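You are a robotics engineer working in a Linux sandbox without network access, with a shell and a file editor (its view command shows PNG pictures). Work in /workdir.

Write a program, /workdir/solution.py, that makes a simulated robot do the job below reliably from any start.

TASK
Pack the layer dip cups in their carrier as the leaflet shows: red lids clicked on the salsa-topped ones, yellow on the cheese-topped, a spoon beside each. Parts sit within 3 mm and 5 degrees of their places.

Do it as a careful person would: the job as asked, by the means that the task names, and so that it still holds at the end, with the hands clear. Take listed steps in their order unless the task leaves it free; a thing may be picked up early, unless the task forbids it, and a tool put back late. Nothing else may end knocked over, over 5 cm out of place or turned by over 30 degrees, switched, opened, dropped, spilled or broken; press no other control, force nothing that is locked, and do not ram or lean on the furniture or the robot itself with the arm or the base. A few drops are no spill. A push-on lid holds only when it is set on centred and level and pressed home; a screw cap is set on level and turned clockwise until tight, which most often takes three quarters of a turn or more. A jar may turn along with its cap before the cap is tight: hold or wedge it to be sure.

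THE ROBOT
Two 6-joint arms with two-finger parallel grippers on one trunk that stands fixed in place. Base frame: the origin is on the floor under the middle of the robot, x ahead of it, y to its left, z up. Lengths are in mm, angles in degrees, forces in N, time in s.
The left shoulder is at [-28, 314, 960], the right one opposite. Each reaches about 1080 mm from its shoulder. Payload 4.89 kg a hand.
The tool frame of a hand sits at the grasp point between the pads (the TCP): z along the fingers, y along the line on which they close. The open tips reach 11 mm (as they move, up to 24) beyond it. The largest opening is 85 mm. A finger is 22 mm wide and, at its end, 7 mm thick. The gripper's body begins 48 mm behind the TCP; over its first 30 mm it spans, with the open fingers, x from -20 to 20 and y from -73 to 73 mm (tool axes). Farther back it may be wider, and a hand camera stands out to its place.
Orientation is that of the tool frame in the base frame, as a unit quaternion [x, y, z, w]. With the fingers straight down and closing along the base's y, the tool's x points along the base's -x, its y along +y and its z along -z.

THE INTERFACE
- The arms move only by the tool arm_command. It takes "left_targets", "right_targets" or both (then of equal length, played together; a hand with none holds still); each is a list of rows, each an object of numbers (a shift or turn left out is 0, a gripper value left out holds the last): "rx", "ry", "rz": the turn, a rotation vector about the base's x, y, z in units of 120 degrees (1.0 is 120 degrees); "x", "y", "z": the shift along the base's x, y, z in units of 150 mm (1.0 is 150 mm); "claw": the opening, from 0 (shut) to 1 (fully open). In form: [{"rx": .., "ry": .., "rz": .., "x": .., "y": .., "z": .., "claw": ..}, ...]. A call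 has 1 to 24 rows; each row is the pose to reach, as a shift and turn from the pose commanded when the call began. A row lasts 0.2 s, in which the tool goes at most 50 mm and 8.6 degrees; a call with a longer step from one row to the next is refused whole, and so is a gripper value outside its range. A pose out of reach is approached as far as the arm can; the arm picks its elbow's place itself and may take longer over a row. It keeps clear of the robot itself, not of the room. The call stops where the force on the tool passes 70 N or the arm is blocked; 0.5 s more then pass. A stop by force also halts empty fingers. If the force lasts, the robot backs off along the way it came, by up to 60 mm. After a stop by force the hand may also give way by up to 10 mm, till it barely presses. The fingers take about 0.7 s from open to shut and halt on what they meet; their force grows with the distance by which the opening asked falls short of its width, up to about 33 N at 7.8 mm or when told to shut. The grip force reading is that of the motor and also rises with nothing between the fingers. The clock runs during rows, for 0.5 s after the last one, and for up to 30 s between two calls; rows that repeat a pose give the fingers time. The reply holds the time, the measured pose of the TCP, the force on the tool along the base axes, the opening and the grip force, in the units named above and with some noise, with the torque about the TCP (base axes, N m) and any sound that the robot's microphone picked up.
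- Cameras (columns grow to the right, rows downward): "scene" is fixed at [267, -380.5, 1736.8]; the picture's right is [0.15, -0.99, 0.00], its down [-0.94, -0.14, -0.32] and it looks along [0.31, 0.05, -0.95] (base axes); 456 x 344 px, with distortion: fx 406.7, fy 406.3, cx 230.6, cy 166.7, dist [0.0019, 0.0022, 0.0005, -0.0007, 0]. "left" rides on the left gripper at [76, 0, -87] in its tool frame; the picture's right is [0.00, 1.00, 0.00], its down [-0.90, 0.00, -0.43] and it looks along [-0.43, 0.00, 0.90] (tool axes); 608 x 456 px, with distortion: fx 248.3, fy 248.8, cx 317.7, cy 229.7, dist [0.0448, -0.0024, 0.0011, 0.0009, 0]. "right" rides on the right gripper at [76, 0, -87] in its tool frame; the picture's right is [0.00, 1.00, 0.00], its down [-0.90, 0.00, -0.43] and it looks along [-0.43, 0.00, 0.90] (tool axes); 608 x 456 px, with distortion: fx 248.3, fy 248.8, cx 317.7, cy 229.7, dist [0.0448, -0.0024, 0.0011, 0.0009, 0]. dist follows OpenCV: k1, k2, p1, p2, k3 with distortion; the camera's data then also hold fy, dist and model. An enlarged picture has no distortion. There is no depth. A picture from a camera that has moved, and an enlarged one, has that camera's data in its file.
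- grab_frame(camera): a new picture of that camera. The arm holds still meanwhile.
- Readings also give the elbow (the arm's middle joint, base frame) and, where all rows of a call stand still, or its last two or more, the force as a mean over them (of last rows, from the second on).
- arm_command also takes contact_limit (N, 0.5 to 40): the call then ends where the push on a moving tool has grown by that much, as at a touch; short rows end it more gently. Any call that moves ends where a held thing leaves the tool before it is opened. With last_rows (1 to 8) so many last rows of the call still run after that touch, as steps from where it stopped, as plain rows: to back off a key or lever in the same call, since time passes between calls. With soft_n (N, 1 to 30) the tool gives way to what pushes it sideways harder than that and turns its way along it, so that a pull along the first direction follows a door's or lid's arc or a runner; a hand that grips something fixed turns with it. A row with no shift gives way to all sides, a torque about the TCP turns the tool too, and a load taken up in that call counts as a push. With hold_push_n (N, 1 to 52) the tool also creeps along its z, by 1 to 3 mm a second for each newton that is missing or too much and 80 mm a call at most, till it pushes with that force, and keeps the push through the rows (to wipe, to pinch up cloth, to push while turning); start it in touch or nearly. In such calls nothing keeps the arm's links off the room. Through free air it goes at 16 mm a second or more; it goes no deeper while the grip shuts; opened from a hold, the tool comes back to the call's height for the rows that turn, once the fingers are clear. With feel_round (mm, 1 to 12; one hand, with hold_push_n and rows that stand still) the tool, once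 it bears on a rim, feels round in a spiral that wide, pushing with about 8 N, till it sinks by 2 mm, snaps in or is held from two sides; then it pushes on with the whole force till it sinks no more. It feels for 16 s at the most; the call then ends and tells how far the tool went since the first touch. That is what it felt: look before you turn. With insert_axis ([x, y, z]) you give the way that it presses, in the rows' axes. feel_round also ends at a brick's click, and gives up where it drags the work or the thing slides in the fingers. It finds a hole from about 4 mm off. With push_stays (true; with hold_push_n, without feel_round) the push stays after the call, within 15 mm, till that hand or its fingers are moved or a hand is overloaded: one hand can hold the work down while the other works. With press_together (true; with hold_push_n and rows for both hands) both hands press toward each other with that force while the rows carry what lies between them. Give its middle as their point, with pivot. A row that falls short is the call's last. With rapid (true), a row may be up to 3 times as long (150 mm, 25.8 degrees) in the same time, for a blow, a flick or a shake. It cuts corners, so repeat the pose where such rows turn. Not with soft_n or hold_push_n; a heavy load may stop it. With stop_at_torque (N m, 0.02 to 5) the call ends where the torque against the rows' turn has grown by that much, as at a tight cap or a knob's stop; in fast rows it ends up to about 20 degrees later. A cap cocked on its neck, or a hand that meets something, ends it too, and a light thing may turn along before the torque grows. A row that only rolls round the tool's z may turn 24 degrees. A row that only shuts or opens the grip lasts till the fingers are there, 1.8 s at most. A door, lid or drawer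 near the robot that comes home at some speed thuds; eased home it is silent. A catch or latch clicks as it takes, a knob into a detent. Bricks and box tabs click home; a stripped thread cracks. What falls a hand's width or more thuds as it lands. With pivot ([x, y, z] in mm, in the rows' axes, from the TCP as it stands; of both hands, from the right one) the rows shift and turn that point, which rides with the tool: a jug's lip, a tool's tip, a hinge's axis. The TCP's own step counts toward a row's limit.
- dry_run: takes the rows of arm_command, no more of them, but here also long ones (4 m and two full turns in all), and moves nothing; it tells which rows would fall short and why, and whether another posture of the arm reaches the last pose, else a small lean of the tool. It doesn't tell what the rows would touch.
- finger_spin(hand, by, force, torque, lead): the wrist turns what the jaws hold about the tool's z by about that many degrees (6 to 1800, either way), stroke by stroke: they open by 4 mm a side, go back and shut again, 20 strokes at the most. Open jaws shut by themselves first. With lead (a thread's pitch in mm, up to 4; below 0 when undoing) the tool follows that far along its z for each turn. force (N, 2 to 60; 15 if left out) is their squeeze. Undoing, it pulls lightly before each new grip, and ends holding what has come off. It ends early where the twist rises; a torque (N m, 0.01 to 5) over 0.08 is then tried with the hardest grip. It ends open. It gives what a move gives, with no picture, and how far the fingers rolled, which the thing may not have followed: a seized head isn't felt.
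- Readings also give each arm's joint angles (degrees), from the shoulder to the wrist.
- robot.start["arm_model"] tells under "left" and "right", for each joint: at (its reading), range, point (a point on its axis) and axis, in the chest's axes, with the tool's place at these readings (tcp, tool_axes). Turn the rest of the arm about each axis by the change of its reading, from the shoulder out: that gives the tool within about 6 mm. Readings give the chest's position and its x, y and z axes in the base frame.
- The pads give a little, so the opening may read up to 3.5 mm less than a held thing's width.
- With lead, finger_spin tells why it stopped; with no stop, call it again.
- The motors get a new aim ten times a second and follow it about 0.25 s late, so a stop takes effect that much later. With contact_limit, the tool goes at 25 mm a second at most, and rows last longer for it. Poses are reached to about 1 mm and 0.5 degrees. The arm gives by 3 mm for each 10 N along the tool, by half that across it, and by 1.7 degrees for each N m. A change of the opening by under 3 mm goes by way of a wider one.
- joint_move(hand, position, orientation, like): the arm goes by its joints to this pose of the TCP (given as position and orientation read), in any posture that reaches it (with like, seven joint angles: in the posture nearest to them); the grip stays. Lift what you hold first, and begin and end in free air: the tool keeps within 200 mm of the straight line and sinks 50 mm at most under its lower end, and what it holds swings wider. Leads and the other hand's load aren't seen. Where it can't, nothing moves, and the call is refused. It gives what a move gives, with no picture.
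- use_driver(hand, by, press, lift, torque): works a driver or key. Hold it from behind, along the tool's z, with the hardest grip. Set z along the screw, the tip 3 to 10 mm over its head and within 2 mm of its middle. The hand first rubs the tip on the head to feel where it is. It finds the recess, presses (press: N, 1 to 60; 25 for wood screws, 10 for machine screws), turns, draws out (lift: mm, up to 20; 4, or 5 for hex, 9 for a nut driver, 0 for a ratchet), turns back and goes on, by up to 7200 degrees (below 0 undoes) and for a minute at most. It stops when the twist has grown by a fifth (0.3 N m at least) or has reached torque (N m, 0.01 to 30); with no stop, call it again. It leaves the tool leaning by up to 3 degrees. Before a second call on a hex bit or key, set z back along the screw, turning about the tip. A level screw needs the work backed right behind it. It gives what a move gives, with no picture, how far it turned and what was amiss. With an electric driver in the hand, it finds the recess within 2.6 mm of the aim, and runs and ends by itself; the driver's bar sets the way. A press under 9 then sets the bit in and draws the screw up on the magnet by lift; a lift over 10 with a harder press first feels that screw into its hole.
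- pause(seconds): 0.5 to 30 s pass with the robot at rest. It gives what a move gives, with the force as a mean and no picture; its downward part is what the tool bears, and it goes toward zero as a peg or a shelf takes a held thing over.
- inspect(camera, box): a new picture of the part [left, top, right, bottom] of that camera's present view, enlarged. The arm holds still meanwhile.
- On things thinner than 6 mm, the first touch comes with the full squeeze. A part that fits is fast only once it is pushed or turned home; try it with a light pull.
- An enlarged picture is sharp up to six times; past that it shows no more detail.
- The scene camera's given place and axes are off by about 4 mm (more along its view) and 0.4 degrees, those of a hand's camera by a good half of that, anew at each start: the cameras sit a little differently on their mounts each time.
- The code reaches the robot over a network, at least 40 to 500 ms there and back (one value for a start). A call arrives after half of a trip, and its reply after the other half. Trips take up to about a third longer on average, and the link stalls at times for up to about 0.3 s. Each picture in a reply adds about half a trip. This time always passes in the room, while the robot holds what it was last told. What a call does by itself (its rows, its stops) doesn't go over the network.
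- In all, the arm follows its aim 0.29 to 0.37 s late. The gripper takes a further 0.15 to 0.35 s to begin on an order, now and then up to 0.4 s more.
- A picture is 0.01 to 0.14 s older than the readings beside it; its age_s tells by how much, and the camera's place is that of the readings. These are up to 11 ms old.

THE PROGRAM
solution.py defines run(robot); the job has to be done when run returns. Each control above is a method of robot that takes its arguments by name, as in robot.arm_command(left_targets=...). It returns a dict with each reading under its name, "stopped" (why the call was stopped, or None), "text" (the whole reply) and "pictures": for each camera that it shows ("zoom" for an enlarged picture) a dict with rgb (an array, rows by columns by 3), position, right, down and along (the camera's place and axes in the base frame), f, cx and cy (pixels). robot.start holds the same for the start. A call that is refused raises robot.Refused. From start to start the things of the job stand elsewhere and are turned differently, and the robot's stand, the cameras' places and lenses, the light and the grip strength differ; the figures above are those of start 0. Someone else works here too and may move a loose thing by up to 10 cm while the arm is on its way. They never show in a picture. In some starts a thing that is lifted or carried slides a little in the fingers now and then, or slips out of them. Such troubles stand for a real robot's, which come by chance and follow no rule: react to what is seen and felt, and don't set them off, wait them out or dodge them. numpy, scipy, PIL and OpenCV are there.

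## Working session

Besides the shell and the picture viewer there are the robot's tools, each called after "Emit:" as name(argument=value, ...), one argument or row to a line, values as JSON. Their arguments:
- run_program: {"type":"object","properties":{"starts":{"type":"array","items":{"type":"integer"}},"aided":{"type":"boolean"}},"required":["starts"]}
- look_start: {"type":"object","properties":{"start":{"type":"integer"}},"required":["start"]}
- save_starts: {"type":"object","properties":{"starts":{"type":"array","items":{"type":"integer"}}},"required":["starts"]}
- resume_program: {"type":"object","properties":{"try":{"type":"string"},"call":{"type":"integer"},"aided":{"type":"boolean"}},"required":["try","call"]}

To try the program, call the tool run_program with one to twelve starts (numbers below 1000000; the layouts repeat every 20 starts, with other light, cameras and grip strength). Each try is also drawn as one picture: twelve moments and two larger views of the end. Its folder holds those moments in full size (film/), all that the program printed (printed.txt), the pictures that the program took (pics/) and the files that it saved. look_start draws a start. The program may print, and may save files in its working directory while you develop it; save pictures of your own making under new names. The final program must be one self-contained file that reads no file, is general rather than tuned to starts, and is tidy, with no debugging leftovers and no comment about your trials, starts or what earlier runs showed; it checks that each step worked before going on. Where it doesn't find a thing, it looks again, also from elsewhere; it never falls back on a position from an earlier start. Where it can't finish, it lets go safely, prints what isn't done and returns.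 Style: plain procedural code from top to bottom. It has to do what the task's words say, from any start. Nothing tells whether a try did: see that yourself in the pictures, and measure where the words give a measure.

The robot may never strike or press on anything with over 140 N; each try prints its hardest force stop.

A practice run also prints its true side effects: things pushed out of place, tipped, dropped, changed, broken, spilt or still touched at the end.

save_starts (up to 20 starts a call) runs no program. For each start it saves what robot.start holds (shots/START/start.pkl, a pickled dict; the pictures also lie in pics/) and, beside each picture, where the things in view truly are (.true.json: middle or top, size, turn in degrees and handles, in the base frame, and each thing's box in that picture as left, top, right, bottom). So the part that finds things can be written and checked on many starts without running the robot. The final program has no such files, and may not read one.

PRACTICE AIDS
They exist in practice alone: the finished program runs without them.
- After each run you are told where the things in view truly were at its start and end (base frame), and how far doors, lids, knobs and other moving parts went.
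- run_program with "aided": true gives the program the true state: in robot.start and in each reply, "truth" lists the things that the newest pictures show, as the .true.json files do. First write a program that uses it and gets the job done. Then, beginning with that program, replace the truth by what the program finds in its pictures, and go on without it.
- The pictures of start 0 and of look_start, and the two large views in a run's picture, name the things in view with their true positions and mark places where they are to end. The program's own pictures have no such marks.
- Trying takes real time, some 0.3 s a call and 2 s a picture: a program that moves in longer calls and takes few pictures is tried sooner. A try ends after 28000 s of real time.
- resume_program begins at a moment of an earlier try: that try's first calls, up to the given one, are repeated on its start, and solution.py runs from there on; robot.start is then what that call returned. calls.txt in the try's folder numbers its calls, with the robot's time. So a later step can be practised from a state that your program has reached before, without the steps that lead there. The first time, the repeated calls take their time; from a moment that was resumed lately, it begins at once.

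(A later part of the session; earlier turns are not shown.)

```bash
cd /workdir && cat build.sh && wc -l src/* dev.py && cat src/a_head.py src/b_geom.py src/c_parts.py
```

```text
cat src/[a-z]_*.py > core.py
if [ "$1" = final ]; then cp core.py solution.py; else (cat core.py; echo "_EXTRA = '$EXTRA'.split()"; cat dev.py) > solution.py; fi
   14 src/a_head.py
   71 src/b_geom.py
  100 src/c_parts.py
  236 src/d_vision.py
  121 src/e_moving.py
  185 src/f_finding.py
  260 src/g_steps.py
   64 dev.py
 1051 total
"""Pack four layer dip cups into their carrier, click their lids on and add a spoon to each.

The right arm does the work and its hand camera does the seeing. Lengths are in mm and
angles in degrees. A pose is a 4x4 matrix in the base frame.
"""
from types import SimpleNamespace

import cv2
import numpy as np
from numpy.linalg import inv, norm
from scipy.optimize import least_squares
from scipy.spatial.distance import cdist
from scipy.spatial.transform import Rotation

# ---------------------------------------------------------------------------- geometry


def shift(x=0.0, y=0.0, z=0.0):
    pose = np.eye(4)
    pose[:3, 3] = x, y, z
    return pose


def turn(x=0.0, y=0.0, z=0.0):
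    """Pose that turns by a rotation vector."""
    pose = np.eye(4)
    pose[:3, :3] = Rotation.from_rotvec([x, y, z], degrees=True).as_matrix()
    return pose


def nudge(six):
    return shift(*six[:3]) @ turn(*six[3:])


def put(pose, points):
    return np.asarray(points, float) @ pose[:3, :3].T + pose[:3, 3]


def turn_between(start, end):
    """Rotation vector, about the base axes, that leads from one pose to another."""
    return Rotation.from_matrix(end[:3, :3] @ start[:3, :3].T).as_rotvec(degrees=True)


def heading(pose):
    return np.degrees(np.arctan2(pose[1, 0], pose[0, 0]))


def lean(pose):
    return np.degrees(np.arccos(min(abs(pose[2, 2]), 1)))


def apart(first, second):
    """Level distance between two poses."""
    return norm(first[:2, 3] - second[:2, 3])


def at_height(pose, z):
    return shift(z=z - pose[2, 3]) @ pose


def box(xs, ys, zs):
    return np.stack(np.meshgrid(xs, ys, zs, indexing="ij"), axis=-1).reshape(-1, 3).astype(float)


def circle(radius, z, x=0.0, y=0.0):
    angle = np.radians(np.arange(0, 360, 7.5))
    return np.c_[x + radius * np.cos(angle), y + radius * np.sin(angle), np.full(len(angle), z)]


def patch(half_x, half_y, z, step=2):
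    """Points that fill a level rectangle."""
    return box(np.arange(-half_x, half_x + 1, step), np.arange(-half_y, half_y + 1, step), [z])


def disc(radius, z, step=2):
    points = patch(radius, radius, z, step)
    return points[norm(points[:, :2], axis=1) <= radius]


def frame(half_x, half_y, z):
    """Points along the sides of a level rectangle."""
    points = patch(half_x, half_y, z)
    return points[(np.abs(points[:, 0]) > half_x - 3) | (np.abs(points[:, 1]) > half_y - 3)]


# ---------------------------------------------------------------------------- the parts
# The carrier's and the spoon rack's pose is the middle of the top; x runs from the HOT to
# the MILD end, and along the rack. A cup's or lid's pose is the middle of its underside.
# A spoon's pose is the end of its handle, with z toward the bowl and x out of its hollow.

CUPS, LIDS = ("salsa cup", "cheese cup"), ("red lid", "yellow lid")
CARRIER_HEIGHT, SOCKET_DEPTH = 32.0, 28.0
WELLS = [(-40.0, 39.0), (-40.0, -39.0), (40.0, 39.0), (40.0, -39.0)]
SLOTS = [(-97.0, 39.0), (-97.0, -39.0), (97.0, 39.0), (97.0, -39.0)]
CUP_HEIGHT, TOPPING_HEIGHT = 68.0, 63.0
LID_HEIGHT, LID_SEAT = 14.0, 60.0
RACK_HEIGHT, RACK_DEPTH, RACK_SLOTS = 24.0, 20.0, [-57.0, -19.0, 19.0, 57.0]

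# The height of the part that shows best, the width in the fingers, and their opening
# on the way to the thing and away from it.
CUP = SimpleNamespace(face=TOPPING_HEIGHT, width=(46, 54), wide=70, loose=64)
LID = SimpleNamespace(face=LID_HEIGHT, width=(54, 60), wide=74, loose=68)
SPOON = SimpleNamespace(face=50.0, width=(1.5, 6), wide=22, loose=14)
SIZES = {**dict.fromkeys(CUPS, CUP), **dict.fromkeys(LIDS, LID), "spoon": SPOON}

# Points on the top of what the hand has to keep clear of.
TOPS = {"carrier": patch(112, 84, 0, 8),
        "rack": np.r_[patch(78, 20, 0, 6), box(np.arange(-63, 64, 6), (-9, 0, 9), [78])],
        "spoon": patch(4, 8, 98, 4),
        **dict.fromkeys(CUPS, np.r_[circle(26, CUP_HEIGHT), disc(24, CUP_HEIGHT, 8)]),
        **dict.fromkeys(LIDS, np.r_[circle(29, LID_HEIGHT), disc(24, LID_HEIGHT, 8)])}

# Weights on red, green and blue that make a surface stand out from what lies around it.
BROWN = np.array([1.0, 0.0, -1.0])
RED = np.array([1.0, -1.0, 0.0])
YELLOW = np.array([0.0, 1.0, -1.2])
GOLD = np.array([0.5, 0.5, -1.2])
TEAL = np.array([-1.0, 0.6, 0.4])
DIP = np.array([0.25, 0.0, -1.0])
BRIGHT = np.array([0.4, 0.4, 0.2])
SHADE = np.array([-1.0, 0.0, 0.0])

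# Seen from the side of its x axis, a topping ends at its own far edge and at the near rim.
TOPPING_EDGE = np.r_[circle(24.85, TOPPING_HEIGHT)[12:37], np.roll(circle(25, 67.5), 12, 0)[:25]]
LID_EDGE = np.r_[circle(28.9, 0), circle(28.9, 11.5), circle(27.7, LID_HEIGHT)]
BOWL_EDGE = np.concatenate([circle(size, x)[:, ::-1] * (1, 9.3, 13) + (0, 0, 85) for size, x in
                            ((1, 1.75), (1, 1.15), (0.8, 0), (0.6, -0.85), (0.3, -1.7))])

# An outline is a convex set of points and the weights that are higher inside than outside.
OUTLINES = {
    "carrier": [(box((-112, 112), (-84, 84), [0]), BROWN),
                (box((-73, -7), (-11, 11), [0]), RED),
                (box((7, 73), (-11, 11), [0]), YELLOW)]
    + [(circle(23.2, 0, x, y), -BROWN) for x, y in WELLS]
    + [(box((x - 2.3, x + 2.3), (y - 5.3, y + 5.3), [0]), -BROWN) for x, y in SLOTS],
    "rack": [(box((-78, 78), (-20, 20), [0]), BRIGHT)],
    "salsa cup": [(TOPPING_EDGE, DIP)],
    "cheese cup": [(TOPPING_EDGE, DIP)],
    "red lid": [(LID_EDGE, RED), (circle(21.1, LID_HEIGHT), SHADE)],
    "yellow lid": [(LID_EDGE, YELLOW), (circle(21.1, LID_HEIGHT), SHADE)],
    "spoon": [(box((-1.3, 1.3), (-4.5, 4.5), (24, 74)), TEAL), (BOWL_EDGE, TEAL)],
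    "handle": [(box((-1.4, 1.4), (-4.5, 4.5), (0, 74)), TEAL)],
}

# A pattern tells a thing by zones: level points, their colours and the least share of them.
PATTERNS = {
    "carrier": [(frame(106, 78, 0), ["card"], 0.5),
                (frame(120, 92, 0), ["not card"], 0.5),
                (patch(30, 8, 0) - (40, 0, 0), ["red"], 0.0)],
    "rack": [(frame(74, 16, 0), ["white", "teal"], 0.65),
             (frame(84, 26, 0), ["not white"], 0.5),
             (box(RACK_SLOTS, np.arange(-6, 7), [30]), ["teal"], 0.01)],
    "salsa cup": [(disc(22, TOPPING_HEIGHT), ["red", "pepper"], 0.65),
                  (disc(16, TOPPING_HEIGHT), ["pepper"], 0.25),
                  (circle(22, TOPPING_HEIGHT), ["red"], 0.35),
                  (circle(33, TOPPING_HEIGHT), ["counter"], 0.2)],
    "cheese cup": [(disc(22, TOPPING_HEIGHT), ["golden", "olive"], 0.75),
                   (disc(16, TOPPING_HEIGHT), ["olive"], 0.2),
                   (circle(21, TOPPING_HEIGHT), ["golden"], 0.65),
                   (circle(33, TOPPING_HEIGHT), ["counter"], 0.2)],
    "red lid": [(disc(26, LID_HEIGHT), ["red"], 0.88),
                (circle(38, LID_HEIGHT), ["counter"], 0.2)],
    "yellow lid": [(disc(26, LID_HEIGHT), ["golden"], 0.88),
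                   (disc(16, LID_HEIGHT), ["not olive"], 0.85),
                   (circle(38, LID_HEIGHT), ["counter"], 0.2)],
}


def fingertip_reach(gap):
    """How far the fingertips stand beyond the tool point; they swing out as they close."""
    return np.sqrt(57.1 ** 2 - (gap / 2 - 4.9) ** 2) - 32.5


def hand_boxes(gap):
    """Boxes around the fingers, their links and the palm, in the tool frame."""
    pad, tip = gap / 2, fingertip_reach(gap)
    boxes = [((-20, 20), (-45, 45), (-90, -48)), ((-38, 38), (-38, 38), (-90, -75))]
    for side in (-1, 1):
        boxes += [((-11, 11), (side * pad, side * (pad + 7)), (tip - 38, tip)),
                  ((-8, 8), (side * pad, side * (pad + 16)), (tip - 38, tip - 8)),
                  ((-20, 20), (side * pad, side * (pad + 20)), (tip - 55, tip - 38)),
                  ((-20, 20), (side * min(pad, 20), side * max(pad + 32, 62)), (-90, tip - 45))]
    return boxes
```

```bash
cd /workdir && cat src/d_vision.py src/e_moving.py
```

```text
# ---------------------------------------------------------------------------- seeing

CELL = 3.0  # mm to a cell of the maps


def given_camera_pose(picture):
    axes = np.column_stack([picture["right"], picture["down"], picture["along"]])
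    pose = shift(*picture["position"])
    pose[:3, :3] = Rotation.from_matrix(axes).as_matrix()
    return pose


def lens_matrix(picture):
    return np.array([[picture["f"], 0, picture["cx"]],
                     [0, picture.get("fy", picture["f"]), picture["cy"]],
                     [0, 0, 1.0]])


def make_view(job, picture):
    """A hand camera picture without distortion or colour cast, and where it was taken."""
    lens, rgb = lens_matrix(picture), picture["rgb"]
    filled = np.full(rgb.shape[:2], 255, np.uint8)
    if "dist" in picture:
        rgb, filled = (cv2.undistort(image, lens, np.array(picture["dist"], float))
                       for image in (rgb, filled))
    given = given_camera_pose(picture)
    view = SimpleNamespace(rgb=(rgb / job.white).astype(np.float32), lens=lens,
                           camera=given @ job.camera_error, tool=given @ inv(job.mount))
    gap = job.reading["right_finger_gap"]
    hand = [put(view.tool, box(*edges)) for edges in hand_boxes(gap)]
    view.hidden = cover(view, hand, 0.6) | (filled < 255)
    return view


def look(job):
    return make_view(job, job.robot.grab_frame(camera="right")["pictures"]["right"])


def look_closely(job, point, half):
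    """An enlarged view of what lies within about half mm of a point."""
    local = put(inv(hand_pose(job.reading) @ job.mount), point)
    local[2] = max(local[2], 30)
    lens, distortion = lens_matrix(job.picture), np.array(job.picture["dist"], float)
    pixel = cv2.projectPoints(local[None], np.zeros(3), np.zeros(3), lens, distortion)[0][0, 0]
    size = np.array(job.picture["rgb"].shape[1::-1])
    extent = size * np.clip(half * lens[0, 0] / local[2] / size[0], 1 / 12, 0.49)
    pixel = np.clip(pixel, extent, size - extent)
    edges = [int(value) for value in (*(pixel - extent), *(pixel + extent))]
    return make_view(job, job.robot.inspect(camera="right", box=edges)["pictures"]["zoom"])


def project(lens, camera, points):
    local = (np.atleast_2d(points) - camera[:3, 3]) @ camera[:3, :3]
    return local[:, :2] / np.maximum(local[:, 2:], 3.0) * np.diag(lens)[:2] + lens[:2, 2]


def cover(view, bodies, margin):
    """Mask of the pixels that these convex bodies hide, grown by about margin mm."""
    mask = np.zeros(view.rgb.shape[:2], np.uint8)
    for points in bodies:
        depth = (points - view.camera[:3, 3]) @ view.camera[:3, 2]
        if depth.max() > 5:
            pixels = project(view.lens, view.camera, points).round().astype(np.int32)
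            hull = cv2.convexHull(pixels)
            width = 2 * margin * view.lens[0, 0] / max(depth.mean(), 50)
            cv2.fillConvexPoly(mask, hull, 1)
            cv2.polylines(mask, [hull], True, 1, int(width) + 1)
    return mask


def sample(image, pixels, outside=0):
    pixels = pixels.astype(np.float32)
    return cv2.remap(image, pixels[..., 0], pixels[..., 1], cv2.INTER_LINEAR,
                     borderValue=(outside,) * 4)


def level_grid(x, y, z, half):
    """The cells of a square map, with rows along x and columns along y."""
    steps = np.arange(-half, half + 1, CELL)
    return box(x + steps, y + steps, [z]).reshape(len(steps), -1, 3)


def colour_map(view, grid):
    """Which cells of a map the view shows, and which have the colour of which surface."""
    pixels = project(view.lens, view.camera, grid.reshape(-1, 3)).reshape(*grid.shape[:2], 2)
    rgb = sample(view.rgb, pixels)
    hue, saturation, value = cv2.split(cv2.cvtColor(rgb, cv2.COLOR_RGB2HSV))
    hue = (hue + 40) % 360 - 40
    warmth = (rgb[..., 0] - rgb[..., 2]) / np.maximum(value, 0.01)
    gold = rgb @ GOLD
    gold_around = cv2.morphologyEx(gold, cv2.MORPH_CLOSE, np.ones((7, 7)))
    paleness = np.clip(100 * rgb.min(axis=2), 0, 255).astype(np.uint8)

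    def band(low, high, least, most=1.0):
        return ((hue > low) & (hue <= high) & (saturation > least) & (saturation <= most)
                & (value > 0.15))

    seen = sample(view.hidden, pixels, 1) == 0
    masks = {"card": band(22, 35, 0.40, 0.61) & (value > 0.5),
             "red": band(-15, 16, 0.22),
             "golden": band(27, 54, 0.33),
             "pepper": band(20, 110, 0.2),
             "olive": (gold < 0.65 * gold_around) & (gold_around > 0.15),
             "teal": band(135, 190, 0.2),
             "white": (saturation < 0.15) & (paleness > 1.25 * cv2.medianBlur(paleness, 31)),
             "counter": (saturation < 0.1) & (warmth < 0.045) & (value > 0.45) & (value < 1.5)}
    masks.update({"not " + name: ~mask for name, mask in masks.items()})
    return {name: mask & seen for name, mask in masks.items()}, seen


def search(view, kind, around, half, yaws=(0,)):
    """Level poses within half mm of a pose, and at its height, where a kind of thing shows.

    The best match comes first.
    """
    x, y, z = around[:3, 3]
    border = int(max(norm(zone[0][:, :2], axis=1).max() for zone in PATTERNS[kind]) / CELL) + 1
    maps = {height: colour_map(view, level_grid(x, y, z + height, half + border * CELL))
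            for height in {zone[0][0, 2] for zone in PATTERNS[kind]}}
    totals = 0.0
    for points, colours, least in PATTERNS[kind]:
        masks, seen = maps[points[0, 2]]
        shown = np.any([masks[name] for name in colours], axis=0)
        shares = []
        for yaw in yaws:
            cells = np.round(put(turn(z=yaw), points)[:, :2] / CELL).astype(int) + border
            stamp = np.zeros((2 * border + 1,) * 2, np.float32)
            np.add.at(stamp, tuple(cells.T), 1 / len(cells))
            hits, looks = (cv2.matchTemplate(layer.astype(np.float32), stamp, cv2.TM_CCORR)
                           for layer in (shown, seen))
            shares.append(hits / np.maximum(looks, 0.75))
        totals = totals + np.where(np.array(shares) > least - 1e-3, shares, -np.inf)

    grid = level_grid(x, y, z, half)
    poses = []
    while totals.max() > 0:
        which, row, column = np.unravel_index(np.argmax(totals), totals.shape)
        poses.append(shift(*grid[row, column]) @ turn(z=yaws[which]))
        totals[:, norm(grid - grid[row, column], axis=2) < border * CELL] = -np.inf
    return poses


def find_edges(view, outlines, pose, reach):
    """Search up to reach mm across the outlines, as they look at this pose, for their edges.

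    Returns points on the model, outward normals, the pixels found and their weights.
    """
    found = []
    for points, weights in outlines:
        placed = put(pose, points)
        corners = project(view.lens, view.camera, placed)
        start = cv2.convexHull(corners.astype(np.float32), returnPoints=False)[:, 0]
        end = np.roll(start, -1)
        sides = corners[end] - corners[start]
        lengths = np.maximum(norm(sides, axis=1), 1e-6)
        passed = np.cumsum(lengths)
        along = np.linspace(0, passed[-1], int(np.clip(passed[-1] / 4, 16, 300)), endpoint=False)
        side = np.searchsorted(passed, along)
        share = (1 - (passed[side] - along) / lengths[side])[:, None]
        model = points[start[side]] * (1 - share) + points[end[side]] * share
        normals = np.c_[sides[side, 1], -sides[side, 0]] / lengths[side, None]
        pixels = project(view.lens, view.camera, put(pose, model))

        scale = view.lens[0, 0] / norm(placed.mean(axis=0) - view.camera[:3, 3])
        span = max(int(round(reach * scale)), 2)
        offsets = np.arange(-span - 2.0, span + 2.5)
        across = pixels[:, None] + normals[:, None] * offsets[None, :, None]
        contrast = cv2.GaussianBlur(view.rgb @ weights.astype(np.float32), (0, 0), 0.8)
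        profile = sample(contrast, across)
        drop = profile[:, :-2] - profile[:, 2:]
        blocked = sample(view.hidden, across, 1) > 0
        drop[blocked[:, :-2] | blocked[:, 2:]] = 0
        nearness = 1 - 0.4 * (offsets[2:-2] / span) ** 2
        best = np.argmax(drop[:, 1:-1] * nearness, axis=1) + 1
        before, peak, after = (drop[np.arange(len(best)), best + k] for k in (-1, 0, 1))
        between = 0.5 * (after - before) / np.maximum(2 * peak - before - after, 1e-6)
        step = offsets[best + 1] + np.clip(between, -0.5, 0.5)
        seen = ~blocked[:, span:span + 5].any(axis=1)
        strength = np.clip((peak - 0.015) / 0.04, 0, 1)
        found.append([a[seen] for a in (model, normals, pixels + normals * step[:, None], strength)])
    return [np.concatenate(column) for column in zip(*found)]


def fit_pose(views, outlines, pose, freedom, reach, camera_freedom=0.0):
    """Move a pose until its outlines lie on the edges in the views.

    freedom holds the expected errors along and about the pose's own axes (0 is fixed).
    With camera_freedom the camera's error on its mount is solved for as well.
    Returns the pose, the share of the visible outline that fits and the camera's correction.
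    """
    spread = np.r_[freedom, camera_freedom * np.array([1, 1, 1, 0.1, 0.1, 0.1])]
    free = spread > 0
    values = np.zeros(12)

    def unpack(chosen):
        values[free] = chosen * spread[free]
        return pose @ nudge(values[:6]), nudge(values[6:])

    def misses(chosen):
        moved, correction = unpack(chosen)
        return np.concatenate([
            np.sum((project(view.lens, view.camera @ correction, put(moved, model)) - pixels)
                   * normals, axis=1) for view, (model, normals, pixels, _) in zip(views, edges)])

    chosen = np.zeros(free.sum())
    for span in (reach, reach, reach / 2, max(reach / 4, 0.8), 0.8):
        moved, correction = unpack(chosen)
        edges = [find_edges(SimpleNamespace(**{**vars(view), "camera": view.camera @ correction}),
                            outlines, moved, span) for view in views]
        strength = np.concatenate([edge[3] for edge in edges])
        if len(strength) < 12:
            return pose, 0.0, np.eye(4)
        pixel = norm(moved[:3, 3] - views[0].camera[:3, 3]) / views[0].lens[0, 0]
        for slack in np.maximum(np.array([0.6, 0.3, 0.15]) * span / pixel, 0.6):
            weight = np.sqrt(strength / (1 + (misses(chosen) / slack) ** 2) ** 2) / 3
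            chosen = least_squares(lambda v: np.r_[misses(v) * weight, v], chosen,
                                   max_nfev=3).x
    support = np.mean((np.abs(misses(chosen)) < max(1.0, 0.35 / pixel)) & (strength > 0.3))
    moved, correction = unpack(chosen)
    return moved, support, correction


def fit(view, kind, starts, freedom, reach, enough=0.8):
    """The best fit of a kind of thing from several starting poses, and its share."""
    best = starts[0], 0.0
    for start in starts:
        toward = put(inv(start), view.camera[:3, 3])
        facing = turn(z=np.degrees(np.arctan2(toward[1], toward[0])) if kind in CUPS else 0)
        pose, share, _ = fit_pose([view], OUTLINES[kind], start @ facing, freedom, reach)
        if share > best[1]:
            best = pose @ inv(facing), share
        if share > enough:
            break
    return best


# ---------------------------------------------------------------------------- moving

DOWN = turn(y=180)
TRAVEL_HEIGHT = 210.0  # of the tool point over the counter


class Stuck(Exception):
    """A step cannot be finished; the text says why."""


def hand_pose(reading, hand="right"):
    pose = shift(*reading[hand + "_position"])
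    pose[:3, :3] = Rotation.from_quat(reading[hand + "_orientation"]).as_matrix()
    return pose


def row(start, end, share=1.0):
    numbers = np.r_[(end - start)[:3, 3] / 150, turn_between(start, end) / 120] * share
    return dict(zip(("x", "y", "z", "rx", "ry", "rz"), numbers.tolist()))


def move(job, target, step=40.0, hand="right", **options):
    """Go straight to a pose in rows of step mm; returns why the arm stopped early, if it did."""
    start = hand_pose(job.reading, hand)
    count = 1 + int(max(norm((target - start)[:3, 3]) / step,
                        norm(turn_between(start, target)) / 8))
    for done in range(0, count, 23):
        rows = [row(start, target, k / count) for k in range(1, min(23, count - done) + 1)]
        job.reading = job.robot.arm_command(**{hand + "_targets": rows + rows[-1:]}, **options)
        if job.reading["stopped"]:
            break
    return job.reading["stopped"]


def settle(job, goal, held, tolerance):
    """Bring a pose that rides with the tool to a goal, to within a level tolerance."""
    move(job, goal @ inv(held), step=5, contact_limit=4)
    for _ in range(6):
        tool = hand_pose(job.reading)
        miss = (goal - tool @ held)[:3, 3]
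        if norm(miss[:2]) < tolerance or job.reading["stopped"]:
            break
        move(job, shift(*miss) @ tool, step=5, contact_limit=4)


def set_fingers(job, gap):
    job.reading = job.robot.arm_command(right_targets=[{"claw": gap / 85}])


def route(job, target):
    """Poses that lead up to the travel height and on to the place over a target."""
    height = job.counter + TRAVEL_HEIGHT
    return [at_height(pose, max(pose[2, 3], height)) for pose in (hand_pose(job.reading), target)]


def travel(job, target):
    for pose in route(job, target):
        if np.abs(pose - hand_pose(job.reading)).max() > 0.01:
            stopped = move(job, pose, step=25 if job.held else 40)
            if stopped:
                raise Stuck(stopped)


def rise(job, height):
    """Go straight up by some mm, gently at first."""
    tool = hand_pose(job.reading)
    return move(job, shift(z=height) @ tool, step=12)


def wrist_room(job, tool):
    """Distance to the wall from the wrist's housing, which stands out to the right."""
    wrist = put(tool, (0, 0, -242))
    x, y = (wrist - job.shoulder)[:2]
    swing = np.arctan2(y, x) - np.arcsin(min(134 / np.hypot(x, y), 1))
    left = np.array([-np.sin(swing), np.cos(swing), 0])
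    link = np.cross(tool[:3, 2], left)
    end = wrist - 100 * link / norm(link) - 187 * left
    return end[1] - 45 * abs(left[0]) - job.wall


def in_reach(job, target):
    """Whether the arm can go to a tool pose from above, with its wrist clear of the wall."""
    if wrist_room(job, target) < 25:
        return False
    rows = [row(hand_pose(job.reading), pose) for pose in route(job, target) + [target]]
    return "every row is in reach" in job.robot.dry_run(right_targets=rows)["text"]


def obstacles(job, besides):
    """Points on the tops of the known things, and high points over all else on the counter."""
    known = [put(job.carrier, TOPS["carrier"])]
    known += [put(job.carrier @ thing.pose, TOPS[thing.kind]) for thing in job.packed]
    known += [put(thing.pose, TOPS[thing.kind]) for thing in job.loose if thing is not besides]
    taken = ~job.clear & (job.grid[..., 0] > job.front)
    taken = cv2.morphologyEx(taken.astype(np.uint8), cv2.MORPH_OPEN, np.ones((4, 4)))
    return np.concatenate(known + [job.grid[::2, ::2][taken[::2, ::2] > 0] + (0, 0, 270)])


def choose(job, tools, gap, besides=None):
    """Of these tool poses, one in reach that leaves the hand most room and leans least."""
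    camera, wrist = ((55, 100), (-25, 25), (-115, -80)), ((-35, 35), (-35, 35), (-240, -110))
    hand = np.concatenate([box(*(np.linspace(*edge, 3) for edge in edges))
                           for edges in hand_boxes(gap) + [camera, wrist]])
    tops = obstacles(job, besides)
    tops = tops[norm(tops[:, :2] - tools[0][:2, 3], axis=1) < 200]

    def cost(tool):
        points = put(tool, hand)
        level, above = cdist(points[:, :2], tops[:, :2]), points[:, 2:] - tops[:, 2]
        room = np.hypot(level, np.maximum(above, 0)).min(axis=1, initial=np.inf)
        room = np.minimum(room, points[:, 1] - job.wall)
        return (np.sum(np.maximum(1 - room / 18, 0) ** 2) + 0.1 * lean(tool)
                + 0.003 * abs(heading(tool @ DOWN) - 30))

    usable = [tool for tool in tools if abs(heading(tool @ DOWN)) < 150]
    for tool in sorted(usable, key=cost):
        if in_reach(job, tool):
            return tool
    raise Stuck("it is out of reach")
```

```bash
cd /workdir && cat src/f_finding.py src/g_steps.py
```

```text
# ---------------------------------------------------------------------------- finding

WORK_AREA = (560.0, -310.0)  # middle of the part of the counter that the arm reaches
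OVERVIEWS = [shift(345, -290, 1290) @ turn(y=-9) @ DOWN,
             shift(560, -250, 1200) @ turn(y=15) @ DOWN,
             shift(480, -80, 1220) @ turn(z=-25) @ turn(y=-5) @ DOWN,
             shift(680, -200, 1180) @ turn(z=60) @ turn(y=20) @ DOWN]
LEVEL = (4, 4, 0, 0, 0, 0)  # freedom of a round thing that stands on the counter
LEVEL_TURNING = (5, 5, 0, 0, 0, 3)


def balance_white(job, view, points):
    """Take the colour at these points of the counter as neutral."""
    pixels = project(view.lens, view.camera, points)[None]
    colour = np.median(sample(view.rgb, pixels)[sample(view.hidden, pixels, 1) == 0], axis=0)
    job.white = job.white * colour
    view.rgb /= colour


def carrier_body(job):
    return put(job.carrier, box((-112, 112), (-84, 84), (-CARRIER_HEIGHT, 0)))


def hide_contents(job, view):
    """Leave what the packed and the held things cover out of a view."""
    placed = [(thing.kind, job.carrier @ thing.pose) for thing in job.packed]
    if job.held:
        placed.append((job.held.kind, view.tool @ job.held.pose))
    bodies = [put(pose, np.r_[TOPS[kind], TOPS[kind] * (0.9, 0.9, 0)]) for kind, pose in placed]
    view.hidden |= cover(view, bodies, 2.0)


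def find_carrier(job):
    """Look for the carrier from one overview after another; returns the view that shows it."""
    for overview in OVERVIEWS:
        travel(job, shift(*overview[:3, 3]) @ level_with(job, overview))
        view = look(job)
        if job.carrier is None:
            balance_white(job, view, patch(240, 240, job.counter, 10) + (*WORK_AREA, 0))
            yaws = np.arange(-180, 180, 5)
        else:
            yaws = heading(job.carrier) + np.arange(-80, 81, 5)
        top = shift(*WORK_AREA, job.counter + CARRIER_HEIGHT)
        for guess in search(view, "carrier", top, 360, yaws):
            pose, share = fit(look_closely(job, guess[:3, 3], 190), "carrier", [guess],
                              LEVEL_TURNING, 10)
            if share > 0.3:
                job.carrier = pose
                return view
    raise Stuck("the carrier is not to be seen")


def level_with(job, overview):
    """The tool's orientation for an overview; a hand that holds something keeps its own."""
    pose = hand_pose(job.reading) if job.held else overview
    return shift(*-pose[:3, 3]) @ pose


def check_carrier(job, view):
    """Measure the carrier again in a view; False if it is no longer about where it was."""
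    hide_contents(job, view)
    pose, share = fit(view, "carrier", [job.carrier], LEVEL_TURNING, 5)
    if share > 0.55:
        job.carrier = pose
    return share > 0.55


def note_counter(job, view):
    """Mark where a view shows the counter bare, and find the wall and the front edge by it."""
    job.clear |= colour_map(view, job.grid)[0]["counter"]
    row, column = np.round((job.carrier[:2, 3] - job.grid[0, 0, :2]) / CELL).astype(int)
    span = int(200 / CELL)
    across = job.clear[max(row - span, 0):row + span, :column].mean(axis=0)
    along = job.clear[:row, max(column - span, 0):column + span].mean(axis=1)
    job.wall = job.grid[0, np.flatnonzero(np.r_[True, across < 0.12])[-1], 1]
    job.front = job.grid[np.flatnonzero(np.r_[True, along < 0.12])[-1], 0, 0] + 10


def calibrate(job):
    """Measure the camera's error on its mount, and the counter's height, on the carrier."""
    views = []
    for yaw, tilt, distance in ((0, 15, 360), (0, -10, 340), (75, 10, 340), (-75, 10, 340),
                                (-20, 5, 300)):
        sight = turn(z=yaw) @ turn(y=tilt) @ DOWN @ job.mount[:, :] @ turn(x=7)
        camera = shift(*(job.carrier - sight)[:3, 3]) @ sight @ shift(z=-distance)
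        tool = camera @ turn(x=-7) @ inv(job.mount)
        if in_reach(job, tool):
            travel(job, tool)
            note_counter(job, look(job))
            views.append(look_closely(job, job.carrier[:3, 3], 150))
    if len(views) < 3:
        return False
    pose, share, error = fit_pose(views, OUTLINES["carrier"], job.carrier, (5, 5, 8, 0, 0, 3), 8, 3)
    if share > 0.8:
        job.carrier, job.camera_error = pose, job.camera_error @ error
        job.counter = pose[2, 3] - CARRIER_HEIGHT
    return share > 0.8


def spoons_in(view, rack):
    """The rack's slots over which a view shows a spoon."""
    slots = []
    for x in RACK_SLOTS:
        grids = [level_grid(*put(rack, (x, 0, z)), 6) for z in (30, 45, 60, 70)]
        if all(colour_map(view, grid)[0]["teal"].any() for grid in grids):
            slots.append(x)
    return slots


def note_loose(job, view, around, half):
    """List the cups, the lids and the rack that a view shows within half mm of a pose."""
    view.hidden |= cover(view, [carrier_body(job)], 0)
    hide_contents(job, view)
    for kind in CUPS + LIDS + ("rack",):
        is_rack = kind == "rack"
        level = at_height(around, job.counter + RACK_HEIGHT * is_rack)
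        for guess in search(view, kind, level, half, np.arange(-180, 0, 5) if is_rack else (0,)):
            pose, share = fit(view, kind, [guess], LEVEL_TURNING if is_rack else LEVEL, 10)
            if share > 0.6:
                job.loose = [thing for thing in job.loose if apart(thing.pose, pose) > 40
                             and not thing.kind == kind == "rack"]
                job.loose.append(SimpleNamespace(kind=kind, pose=pose))
                job.clear |= footprint(job, put(pose, TOPS[kind]))


def footprint(job, points):
    """The cells of the counter's map under and just around a thing."""
    cells = np.round((points[:, :2] - job.grid[0, 0, :2]) / CELL).astype(np.int32)
    hull = cv2.convexHull(cells[:, ::-1].copy())
    mask = cv2.fillConvexPoly(np.zeros(job.clear.shape, np.uint8), hull, 1)
    return cv2.dilate(mask, np.ones((9, 9))) > 0


def survey(job, overview):
    """Look over the work area from one overview, piece by piece."""
    travel(job, overview)
    note_counter(job, look(job))
    for x, y, z in box((-230, 0, 230), (-170, 170), [job.counter]) + (*WORK_AREA, 0):
        note_loose(job, look_closely(job, (x, y, z), 210), shift(x, y, z), 210)


def find_loose(job, kind):
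    """A loose thing of a kind, looked for from one overview after another if none is known."""
    for overview in [None] + OVERVIEWS:
        if overview is not None:
            survey(job, overview)
        things = [thing for thing in job.loose if thing.kind == kind]
        if things:
            return things[0]
    raise Stuck(f"no {kind} is to be seen")


def still_there(job, thing):
    """Measure a loose thing again from nearby; if it has been moved, look around for it."""
    is_rack = thing.kind == "rack"
    middle = put(thing.pose, (0, 0, 20 if is_rack else SIZES[thing.kind].face))
    view = look_closely(job, middle, 120 if is_rack else 70)
    start = at_height(thing.pose, job.counter + RACK_HEIGHT * is_rack)
    pose, share = fit(view, thing.kind, [start], LEVEL_TURNING if is_rack else LEVEL, 6)
    if share > 0.6 and apart(pose, start) < 6:
        thing.pose, thing.view = pose, view
        return True
    job.loose = [other for other in job.loose if other is not thing]
    travel(job, hand_pose(job.reading))
    note_loose(job, look(job), thing.pose, 150)
    return False


def get_ready(job):
    """Park the left hand, then find the carrier, the camera's error and the loose things."""
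    left = hand_pose(job.reading, "left")
    for pose in (at_height(left, 1130), shift(400, 330, 1130) @ DOWN):
        if move(job, pose, hand="left"):
            raise Stuck("the left arm cannot move aside")
    for _ in range(3):
        view = find_carrier(job)
        balance_white(job, view, put(job.carrier, frame(140, 112, -CARRIER_HEIGHT)))
        job.clear |= footprint(job, carrier_body(job))
        note_counter(job, view)
        survey(job, hand_pose(job.reading))
        if calibrate(job):
            return
    raise Stuck("the carrier cannot be measured")


# ---------------------------------------------------------------------------- picking up

ATTEMPTS = 6
YAWS, TILTS = range(-90, 121, 15), (0, 12, 24, 35, -12, -24)


def holding(job):
    least, most = SIZES[job.held.kind].width
    return least < job.reading["right_finger_gap"] < most


def let_go(job, gap):
    job.held = None
    set_fingers(job, gap)


def close_in(job, thing, tool, gap):
    """Bring the open fingers to a tool pose at a loose thing; False if it is not there."""
    grip = inv(thing.pose) @ tool
    travel(job, tool)
    set_fingers(job, gap)
    if not still_there(job, thing):
        return False
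    settle(job, at_height(thing.pose @ grip, job.counter + TRAVEL_HEIGHT), np.eye(4), 2.0)
    if move(job, thing.pose @ grip, step=5, contact_limit=4):
        travel(job, tool)
        note_loose(job, look(job), thing.pose, 150)
        return False
    if not still_there(job, thing):
        return False
    settle(job, thing.pose @ grip, np.eye(4), 0.8)
    return True


def take(job, kind, pose):
    """Shut the fingers on the thing at this pose and lift it; False if it is not held then."""
    set_fingers(job, 0)
    job.held = SimpleNamespace(kind=kind, pose=inv(hand_pose(job.reading)) @ pose, origin=pose)
    job.held.pose[1, 3] = 0
    if holding(job) and not rise(job, 45) and holding(job):
        return True
    let_go(job, SIZES[kind].wide)
    return False


def fetch_round(job, kind):
    """Pick up a cup by its rim, or a lid with the fingertips just over the counter."""
    thing = find_loose(job, kind)
    tools = []
    for yaw in YAWS:
        for tilt in TILTS:
            grip = turn(y=tilt) @ DOWN
            if kind in CUPS:
                grip = shift(z=CUP_HEIGHT - 9) @ grip
            else:
                tips = 2 + 11 * np.sin(np.radians(abs(tilt)))
                grip = shift(-0.15 * tilt, 0, tips) @ grip @ shift(z=-20)
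            tools.append(shift(*thing.pose[:3, 3]) @ turn(z=yaw) @ grip)
    tool = choose(job, tools, SIZES[kind].wide, thing)
    if not close_in(job, thing, tool, SIZES[kind].wide):
        return False
    if not take(job, kind, shift(*thing.pose[:3, 3]) @ turn(z=heading(tool @ DOWN))):
        return False
    job.loose = [other for other in job.loose if other is not thing]
    return True


def leaning(pose):
    """Poses that a spoon can have in a slot, from its upright pose there."""
    return [pose @ shift(z=12) @ turn(y=angle) @ shift(z=-12) for angle in (3, -3, 0)]


def fetch_spoon(job):
    """Pick a spoon out of the rack by its bowl."""
    rack = find_loose(job, "rack")
    over = rack.pose @ shift(z=100) @ turn(z=90 if abs(heading(rack.pose) + 90) < 90 else -90)
    travel(job, choose(job, [over @ turn(y=tilt) @ DOWN for tilt in TILTS], SPOON.wide, rack))
    if not still_there(job, rack):
        return False
    slots = spoons_in(rack.view, rack.pose)
    if not slots:
        raise Stuck("no spoon is left in the rack")
    place = shift(slots[0], 0, -RACK_DEPTH)
    bowl = shift(*put(rack.pose @ place, (0, 0, 88))) @ turn(z=heading(over))
    tool = choose(job, [bowl @ turn(y=tilt) @ DOWN for tilt in TILTS], SPOON.wide, rack)
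    if not close_in(job, rack, tool, SPOON.wide):
        return False
    view = look_closely(job, put(rack.pose @ place, (0, 0, 65)), 50)
    facings = [rack.pose @ place @ turn(z=yaw) for yaw in (0, 180)]
    shares = [fit(view, "spoon", leaning(pose), (1, 1, 0, 2, 2, 0), 3)[1] for pose in facings]
    return take(job, "spoon", facings[np.argmax(shares)])


# ---------------------------------------------------------------------------- packing


def measure_held(job):
    """See how the held thing sits in the fingers, as it may have slid; returns the view."""
    if not holding(job):
        raise Stuck("it slipped out of the fingers")
    kind, pose = job.held.kind, hand_pose(job.reading) @ job.held.pose
    if kind == "spoon":
        view = look_closely(job, pose[:3, 3], 60)
        starts = [pose @ shift(y=y) for y in (0, 5, -5, 10, -10, 15, -15)]
        pose, share = fit(view, "handle", starts, (1.5, 4, 0, 0, 2, 0), 3.5, 0.93)
    else:
        view = look_closely(job, put(pose, (0, 0, SIZES[kind].face)), 65)
        view.hidden[:] = 0
        starts = [pose @ shift(x, 0, z) for z in (0, -7, -14) for x in (0, 7, -7)]
        pose, share = fit(view, kind, starts, (4, 1, 4, 0, 4 if kind in CUPS else 1.5, 0), 5)
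    if share > 0.55:
        job.held.pose = inv(view.tool) @ pose
    return view


def bring_over(job, place, yaws, height):
    """Carry the held thing to some mm over its place, given in the carrier's frame.

    Returns the place, turned by the one of these yaws that suits the hand.
    """
    for _ in range(3):
        tools = [job.carrier @ place @ turn(z=yaw) @ inv(job.held.pose) for yaw in yaws]
        tool = choose(job, tools, SIZES[job.held.kind].loose)
        turned = inv(job.carrier) @ tool @ job.held.pose
        travel(job, tool)
        if check_carrier(job, look_closely(job, put(job.carrier, place[:3, 3] / 2), 150)):
            hover = job.carrier @ turned @ shift(z=height + 20)
            if move(job, hover @ inv(job.held.pose), step=5, contact_limit=4):
                raise Stuck("something is in the way")
            measure_held(job)
            settle(job, job.carrier @ turned @ shift(z=height), job.held.pose, 0.6)
            return turned
        find_carrier(job)
    raise Stuck("the carrier cannot be measured")


def lower(job, goal, step, force):
    """Lower the held thing till it bears with some force; returns its height over the goal."""
    tool = hand_pose(job.reading)
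    drop = (tool @ job.held.pose - goal)[2, 3] + 3 + force / 3
    move(job, shift(z=-drop) @ tool, step=step, contact_limit=force)
    return (hand_pose(job.reading) @ job.held.pose - goal)[2, 3]


def feel_in(job, force):
    """Feel round on a rim till the held thing sinks in."""
    job.reading = job.robot.arm_command(right_targets=[{"z": 0.0}] * 2, hold_push_n=force,
                                        feel_round=4, insert_axis=[0.0, 0.0, -1.0])


def seat_cup(job, place):
    """Stand the held cup in its well; False if it does not reach the bottom."""
    place = bring_over(job, place, range(0, 360, 15), SOCKET_DEPTH + 6)
    return abs(lower(job, job.carrier @ place, 2, 3)) < 3


def seat_lid(job, place):
    """Press the held lid on its cup; False if it does not click."""
    place = bring_over(job, place, range(0, 360, 15), CUP_HEIGHT - LID_SEAT + 4)
    lower(job, job.carrier @ place, 1, 15)
    if "snap" not in job.reading["text"]:
        feel_in(job, 20)
    return "snap" in job.reading["text"]


def seat_spoon(job, place):
    """Slide the held spoon's handle into its slot; False if it stays on the rim."""
    place = bring_over(job, place, [0], SOCKET_DEPTH + 4)
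    for attempt in range(4):
        check_carrier(job, measure_held(job))
        settle(job, job.carrier @ place @ shift(z=SOCKET_DEPTH + 3), job.held.pose, 0.35)
        height = lower(job, job.carrier @ place, 1.5, 2.5)
        if height > SOCKET_DEPTH - 6 and attempt > 1:
            feel_in(job, 5)
            height = lower(job, job.carrier @ place, 1.5, 2.5)
        if height < SOCKET_DEPTH - 6:
            return True
        job.held.pose = job.held.pose @ shift(z=SOCKET_DEPTH - height)
        rise(job, 6)
    return False


def check_packed(job, kind, place):
    """Look at a thing that was let go; returns its pose in the carrier if it sits right."""
    goal = job.carrier @ place
    view = look_closely(job, put(goal, (0, 0, SIZES[kind].face)), 110)
    starts = leaning(goal) if kind == "spoon" else [goal]
    pose, share = fit(view, kind, starts, (1.5, 1.5, 2, 2, 2, 0), 4)
    if share < 0.4 or lean(pose) > 5 or norm((pose - goal)[:3, 3]) > 3:
        return None
    view.hidden |= cover(view, [put(pose, np.r_[TOPS[kind], TOPS[kind] * (0.9, 0.9, 0)])], 2.0)
    check_carrier(job, view)
    return inv(job.carrier) @ pose


def put_back(job):
    """Set a thing that could not be packed down where it came from."""
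    thing = job.held
    if holding(job):
        tool = thing.origin @ inv(thing.pose)
        travel(job, tool)
        move(job, shift(z=-3) @ tool, step=3, contact_limit=3)
    let_go(job, SIZES[thing.kind].loose)
    travel(job, hand_pose(job.reading))


def pack(job, kind, place):
    """Bring a thing to its place in the carrier; returns its pose there, or None."""
    seat = seat_cup if kind in CUPS else seat_lid if kind in LIDS else seat_spoon
    trouble = "it could not be picked up"
    for _ in range(ATTEMPTS):
        try:
            if not job.held and not (fetch_spoon(job) if kind == "spoon" else fetch_round(job, kind)):
                continue
            if not seat(job, place):
                trouble = "it would not go in"
                rise(job, 30)
                continue
            let_go(job, SIZES[kind].loose)
            rise(job, 65)
            pose = check_packed(job, kind, place)
            if pose is not None:
                job.packed.append(SimpleNamespace(kind=kind, pose=pose))
                return pose
            trouble = "it does not sit right"
            break
        except Stuck as error:
            trouble = str(error)
            if job.held and not holding(job):
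                let_go(job, SIZES[kind].wide)
    if job.held:
        put_back(job)
    print(f"Not done: a {kind} is not in its place, as {trouble}.")
    return None


def run(robot):
    start = robot.start
    picture = start["pictures"]["right"]
    grid = level_grid(*WORK_AREA, 740.0, 480)
    job = SimpleNamespace(
        robot=robot, reading=start, picture=picture, white=np.full(3, 128.0),
        mount=inv(hand_pose(start)) @ given_camera_pose(picture), camera_error=np.eye(4),
        shoulder=np.add(start["chest position"], start["arm_model"]["right"]["point"][0]),
        counter=740.0, grid=grid, clear=np.zeros(grid.shape[:2], bool), wall=None, front=None,
        carrier=None, loose=[], packed=[], held=None)
    try:
        get_ready(job)
        cups = [pack(job, CUPS[x > 0], shift(x, y, -SOCKET_DEPTH)) for x, y in WELLS]
        for (x, y), cup in zip(WELLS, cups):
            if cup is None:
                print(f"Not done: a {LIDS[x > 0]} has no cup to go on.")
            else:
                top = put(cup, (0, 0, TOPPING_HEIGHT))
                pack(job, LIDS[x > 0], shift(top[0], top[1], LID_SEAT - SOCKET_DEPTH))
        for x, y in SLOTS:
            pack(job, "spoon", shift(x, y, -SOCKET_DEPTH))
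        travel(job, OVERVIEWS[1])
    except Stuck as error:
        print(f"Not done: the packing was given up, as {error}.")
```

```bash
cd /workdir && cat dev.py lm.py; ls runs | tail -40
```

```text
# ---- development harness
import pickle, traceback, time as _time
np.set_printoptions(precision=1, suppress=True, linewidth=220)
_OUT = open('out.txt', 'w'); _LOG = []; _S = dict(depth=0, truth=[], job=None)
def _say(*a):
    _OUT.write(f"{_S['job'].reading['time'] if _S['job'] else 0:6.1f} " + '  ' * _S['depth'] + ' '.join(str(x) for x in a) + '\n'); _OUT.flush()
_NM = {'salsa cup': ('hot dip cup', 34), 'cheese cup': ('mild dip cup', 34), 'red lid': ('red cup lid', 7), 'yellow lid': ('yellow cup lid', 7), 'spoon': ('tasting spoon', 49), 'handle': ('tasting spoon', 49), 'carrier': ('cup carrier', -16), 'rack': ('spoon rest', -12)}
def _vs(kind, pose):
    n, h = _NM[kind]; c = put(pose, (0, 0, h)); ts = [t for t in _S['truth'] if t['name'] == n]
    if not ts: return ''
    t = min(ts, key=lambda t: norm(c - t['centre']))
    return f"err {c - t['centre']} truetilt {t['tilt']}" + (f" dyaw {heading(pose) - t['yaw']:.0f}" if h in (49, -16, -12) else '')
def _show(x):
    if isinstance(x, np.ndarray) and x.shape == (4, 4):
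        return f"<{x[:3, 3]} h{heading(x @ DOWN if x[2, 2] < 0 else x):.0f} l{lean(x):.1f}>"
    if isinstance(x, SimpleNamespace): return getattr(x, 'kind', '.')
    if isinstance(x, (list, range)): return '[..]'
    if isinstance(x, float): return f'{x:.2f}'
    return str(x)[:90]
def _wrap(name, enter=True):
    f = globals()[name]
    def g(*a, **k):
        if a and hasattr(a[0], 'robot'): _S['job'] = a[0]
        if enter: _say(name, *[_show(x) for x in a[1:]])
        _S['depth'] += enter
        try: r = f(*a, **k)
        except Stuck as e:
            _say('STUCK', e); raise
        finally: _S['depth'] -= enter
        job = _S['job']
        if name == 'fit': _say('fit', a[1], _show(r[0]), f'share {r[1]:.2f}', _vs(a[1], r[0]), f'pic{len(_LOG) - 1}'); _LOG[-1].setdefault('fits', []).append((a[1], r[0], r[1], a[2], a[3], a[4]))
        elif name == 'note_counter': _say('wall', job.wall, 'front', job.front)
        elif name == 'settle': _say('settle miss', (a[1] - hand_pose(job.reading) @ a[2])[:3, 3])
        elif name == 'measure_held': _say('held', job.held.pose[:3, 3], turn_between(DOWN, job.held.pose), 'gap', job.reading['right_finger_gap'])
        elif name == 'take': _say('->', r, 'gap', job.reading['right_finger_gap'])
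        elif name == 'get_ready': _say('loose', [(t.kind, t.pose[:2, 3]) for t in job.loose], 'counter', job.counter, 'cam', job.camera_error[:3, 3]); _S['map'] = job.clear.copy()
        elif r is not None and not isinstance(r, SimpleNamespace): _say('->' if enter else name, _show(r) if not isinstance(r, list) else r)
        return r
    globals()[name] = g
for _n in 'get_ready find_carrier calibrate survey pack fetch_round fetch_spoon close_in take seat_cup seat_lid seat_spoon check_packed put_back feel_in'.split() + _EXTRA: _wrap(_n)
for _n in 'fit choose note_counter settle measure_held lower spoons_in'.split(): _wrap(_n, False)
class _Robot:
    def __init__(s, r): s.r = r; s.start = r.start; s.Refused = r.Refused
    def __getattr__(s, n):
        def g(**k):
            x = getattr(s.r, n)(**k)
            if x.get('pictures'):
                _S['truth'] = x.get('truth', []); job = _S['job']
                _LOG.append(dict(pic=list(x['pictures'].values())[0], read={a: b for a, b in job.reading.items() if a.startswith('right')}, truth=_S['truth'], white=job.white.copy(), camera_error=job.camera_error, mount=job.mount, counter=job.counter, carrier=job.carrier))
            elif n != 'dry_run':
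                for l in x['text'].split('\n'):
                    if l and not l.startswith(('left', 'right_', 'right joints', 'chest', 'time', 'truth')): _say('NOTE', l[:200], x.get('right_force'))
            return x
        return g
_run = run
def run(robot):
    t = _time.process_time()
    try: _run(_Robot(robot))
    except Exception: _say(traceback.format_exc()); raise
    finally:
        _say('cpu', _time.process_time() - t, 'pics', len(_LOG))
        for e in _LOG: e['pic'] = {k: v for k, v in e['pic'].items()}
        pickle.dump((_LOG, _S.get('map')), open('log.pkl', 'wb'))
import pickle,sys,numpy as np,cv2,glob
from PIL import Image
def logs(run): return pickle.load(open(glob.glob(f'runs/{run}/log.pkl')[0],'rb'))
def sheet(ims,cols,scale=1,name='m.png',labels=None):
    w,h=int(608*scale),int(456*scale)
    W=np.zeros((h*((len(ims)+cols-1)//cols),w*cols,3),np.uint8)
    for i,im in enumerate(ims):
        im=np.ascontiguousarray(im[::-1,::-1]); f=min(w/im.shape[1],h/im.shape[0])
        im=cv2.resize(im,(int(im.shape[1]*f),int(im.shape[0]*f)),interpolation=cv2.INTER_AREA)
        if labels: cv2.putText(im,str(labels[i]),(4,14),0,.45,(0,255,255),1)
        W[(i//cols)*h:(i//cols)*h+im.shape[0],(i%cols)*w:(i%cols)*w+im.shape[1]]=im
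    Image.fromarray(W).save(name)
002_start10
003_start0
004_start0
005_start0
006_start0
007_start0
007_start15
007_start9
008_start1
008_start13
008_start16
008_start17
008_start18
008_start19
008_start2
008_start4
008_start7
008_start8
009_start19
```

```bash
cd /workdir && sh build.sh && python -c "import core" && echo ok
```

```text
ok
```

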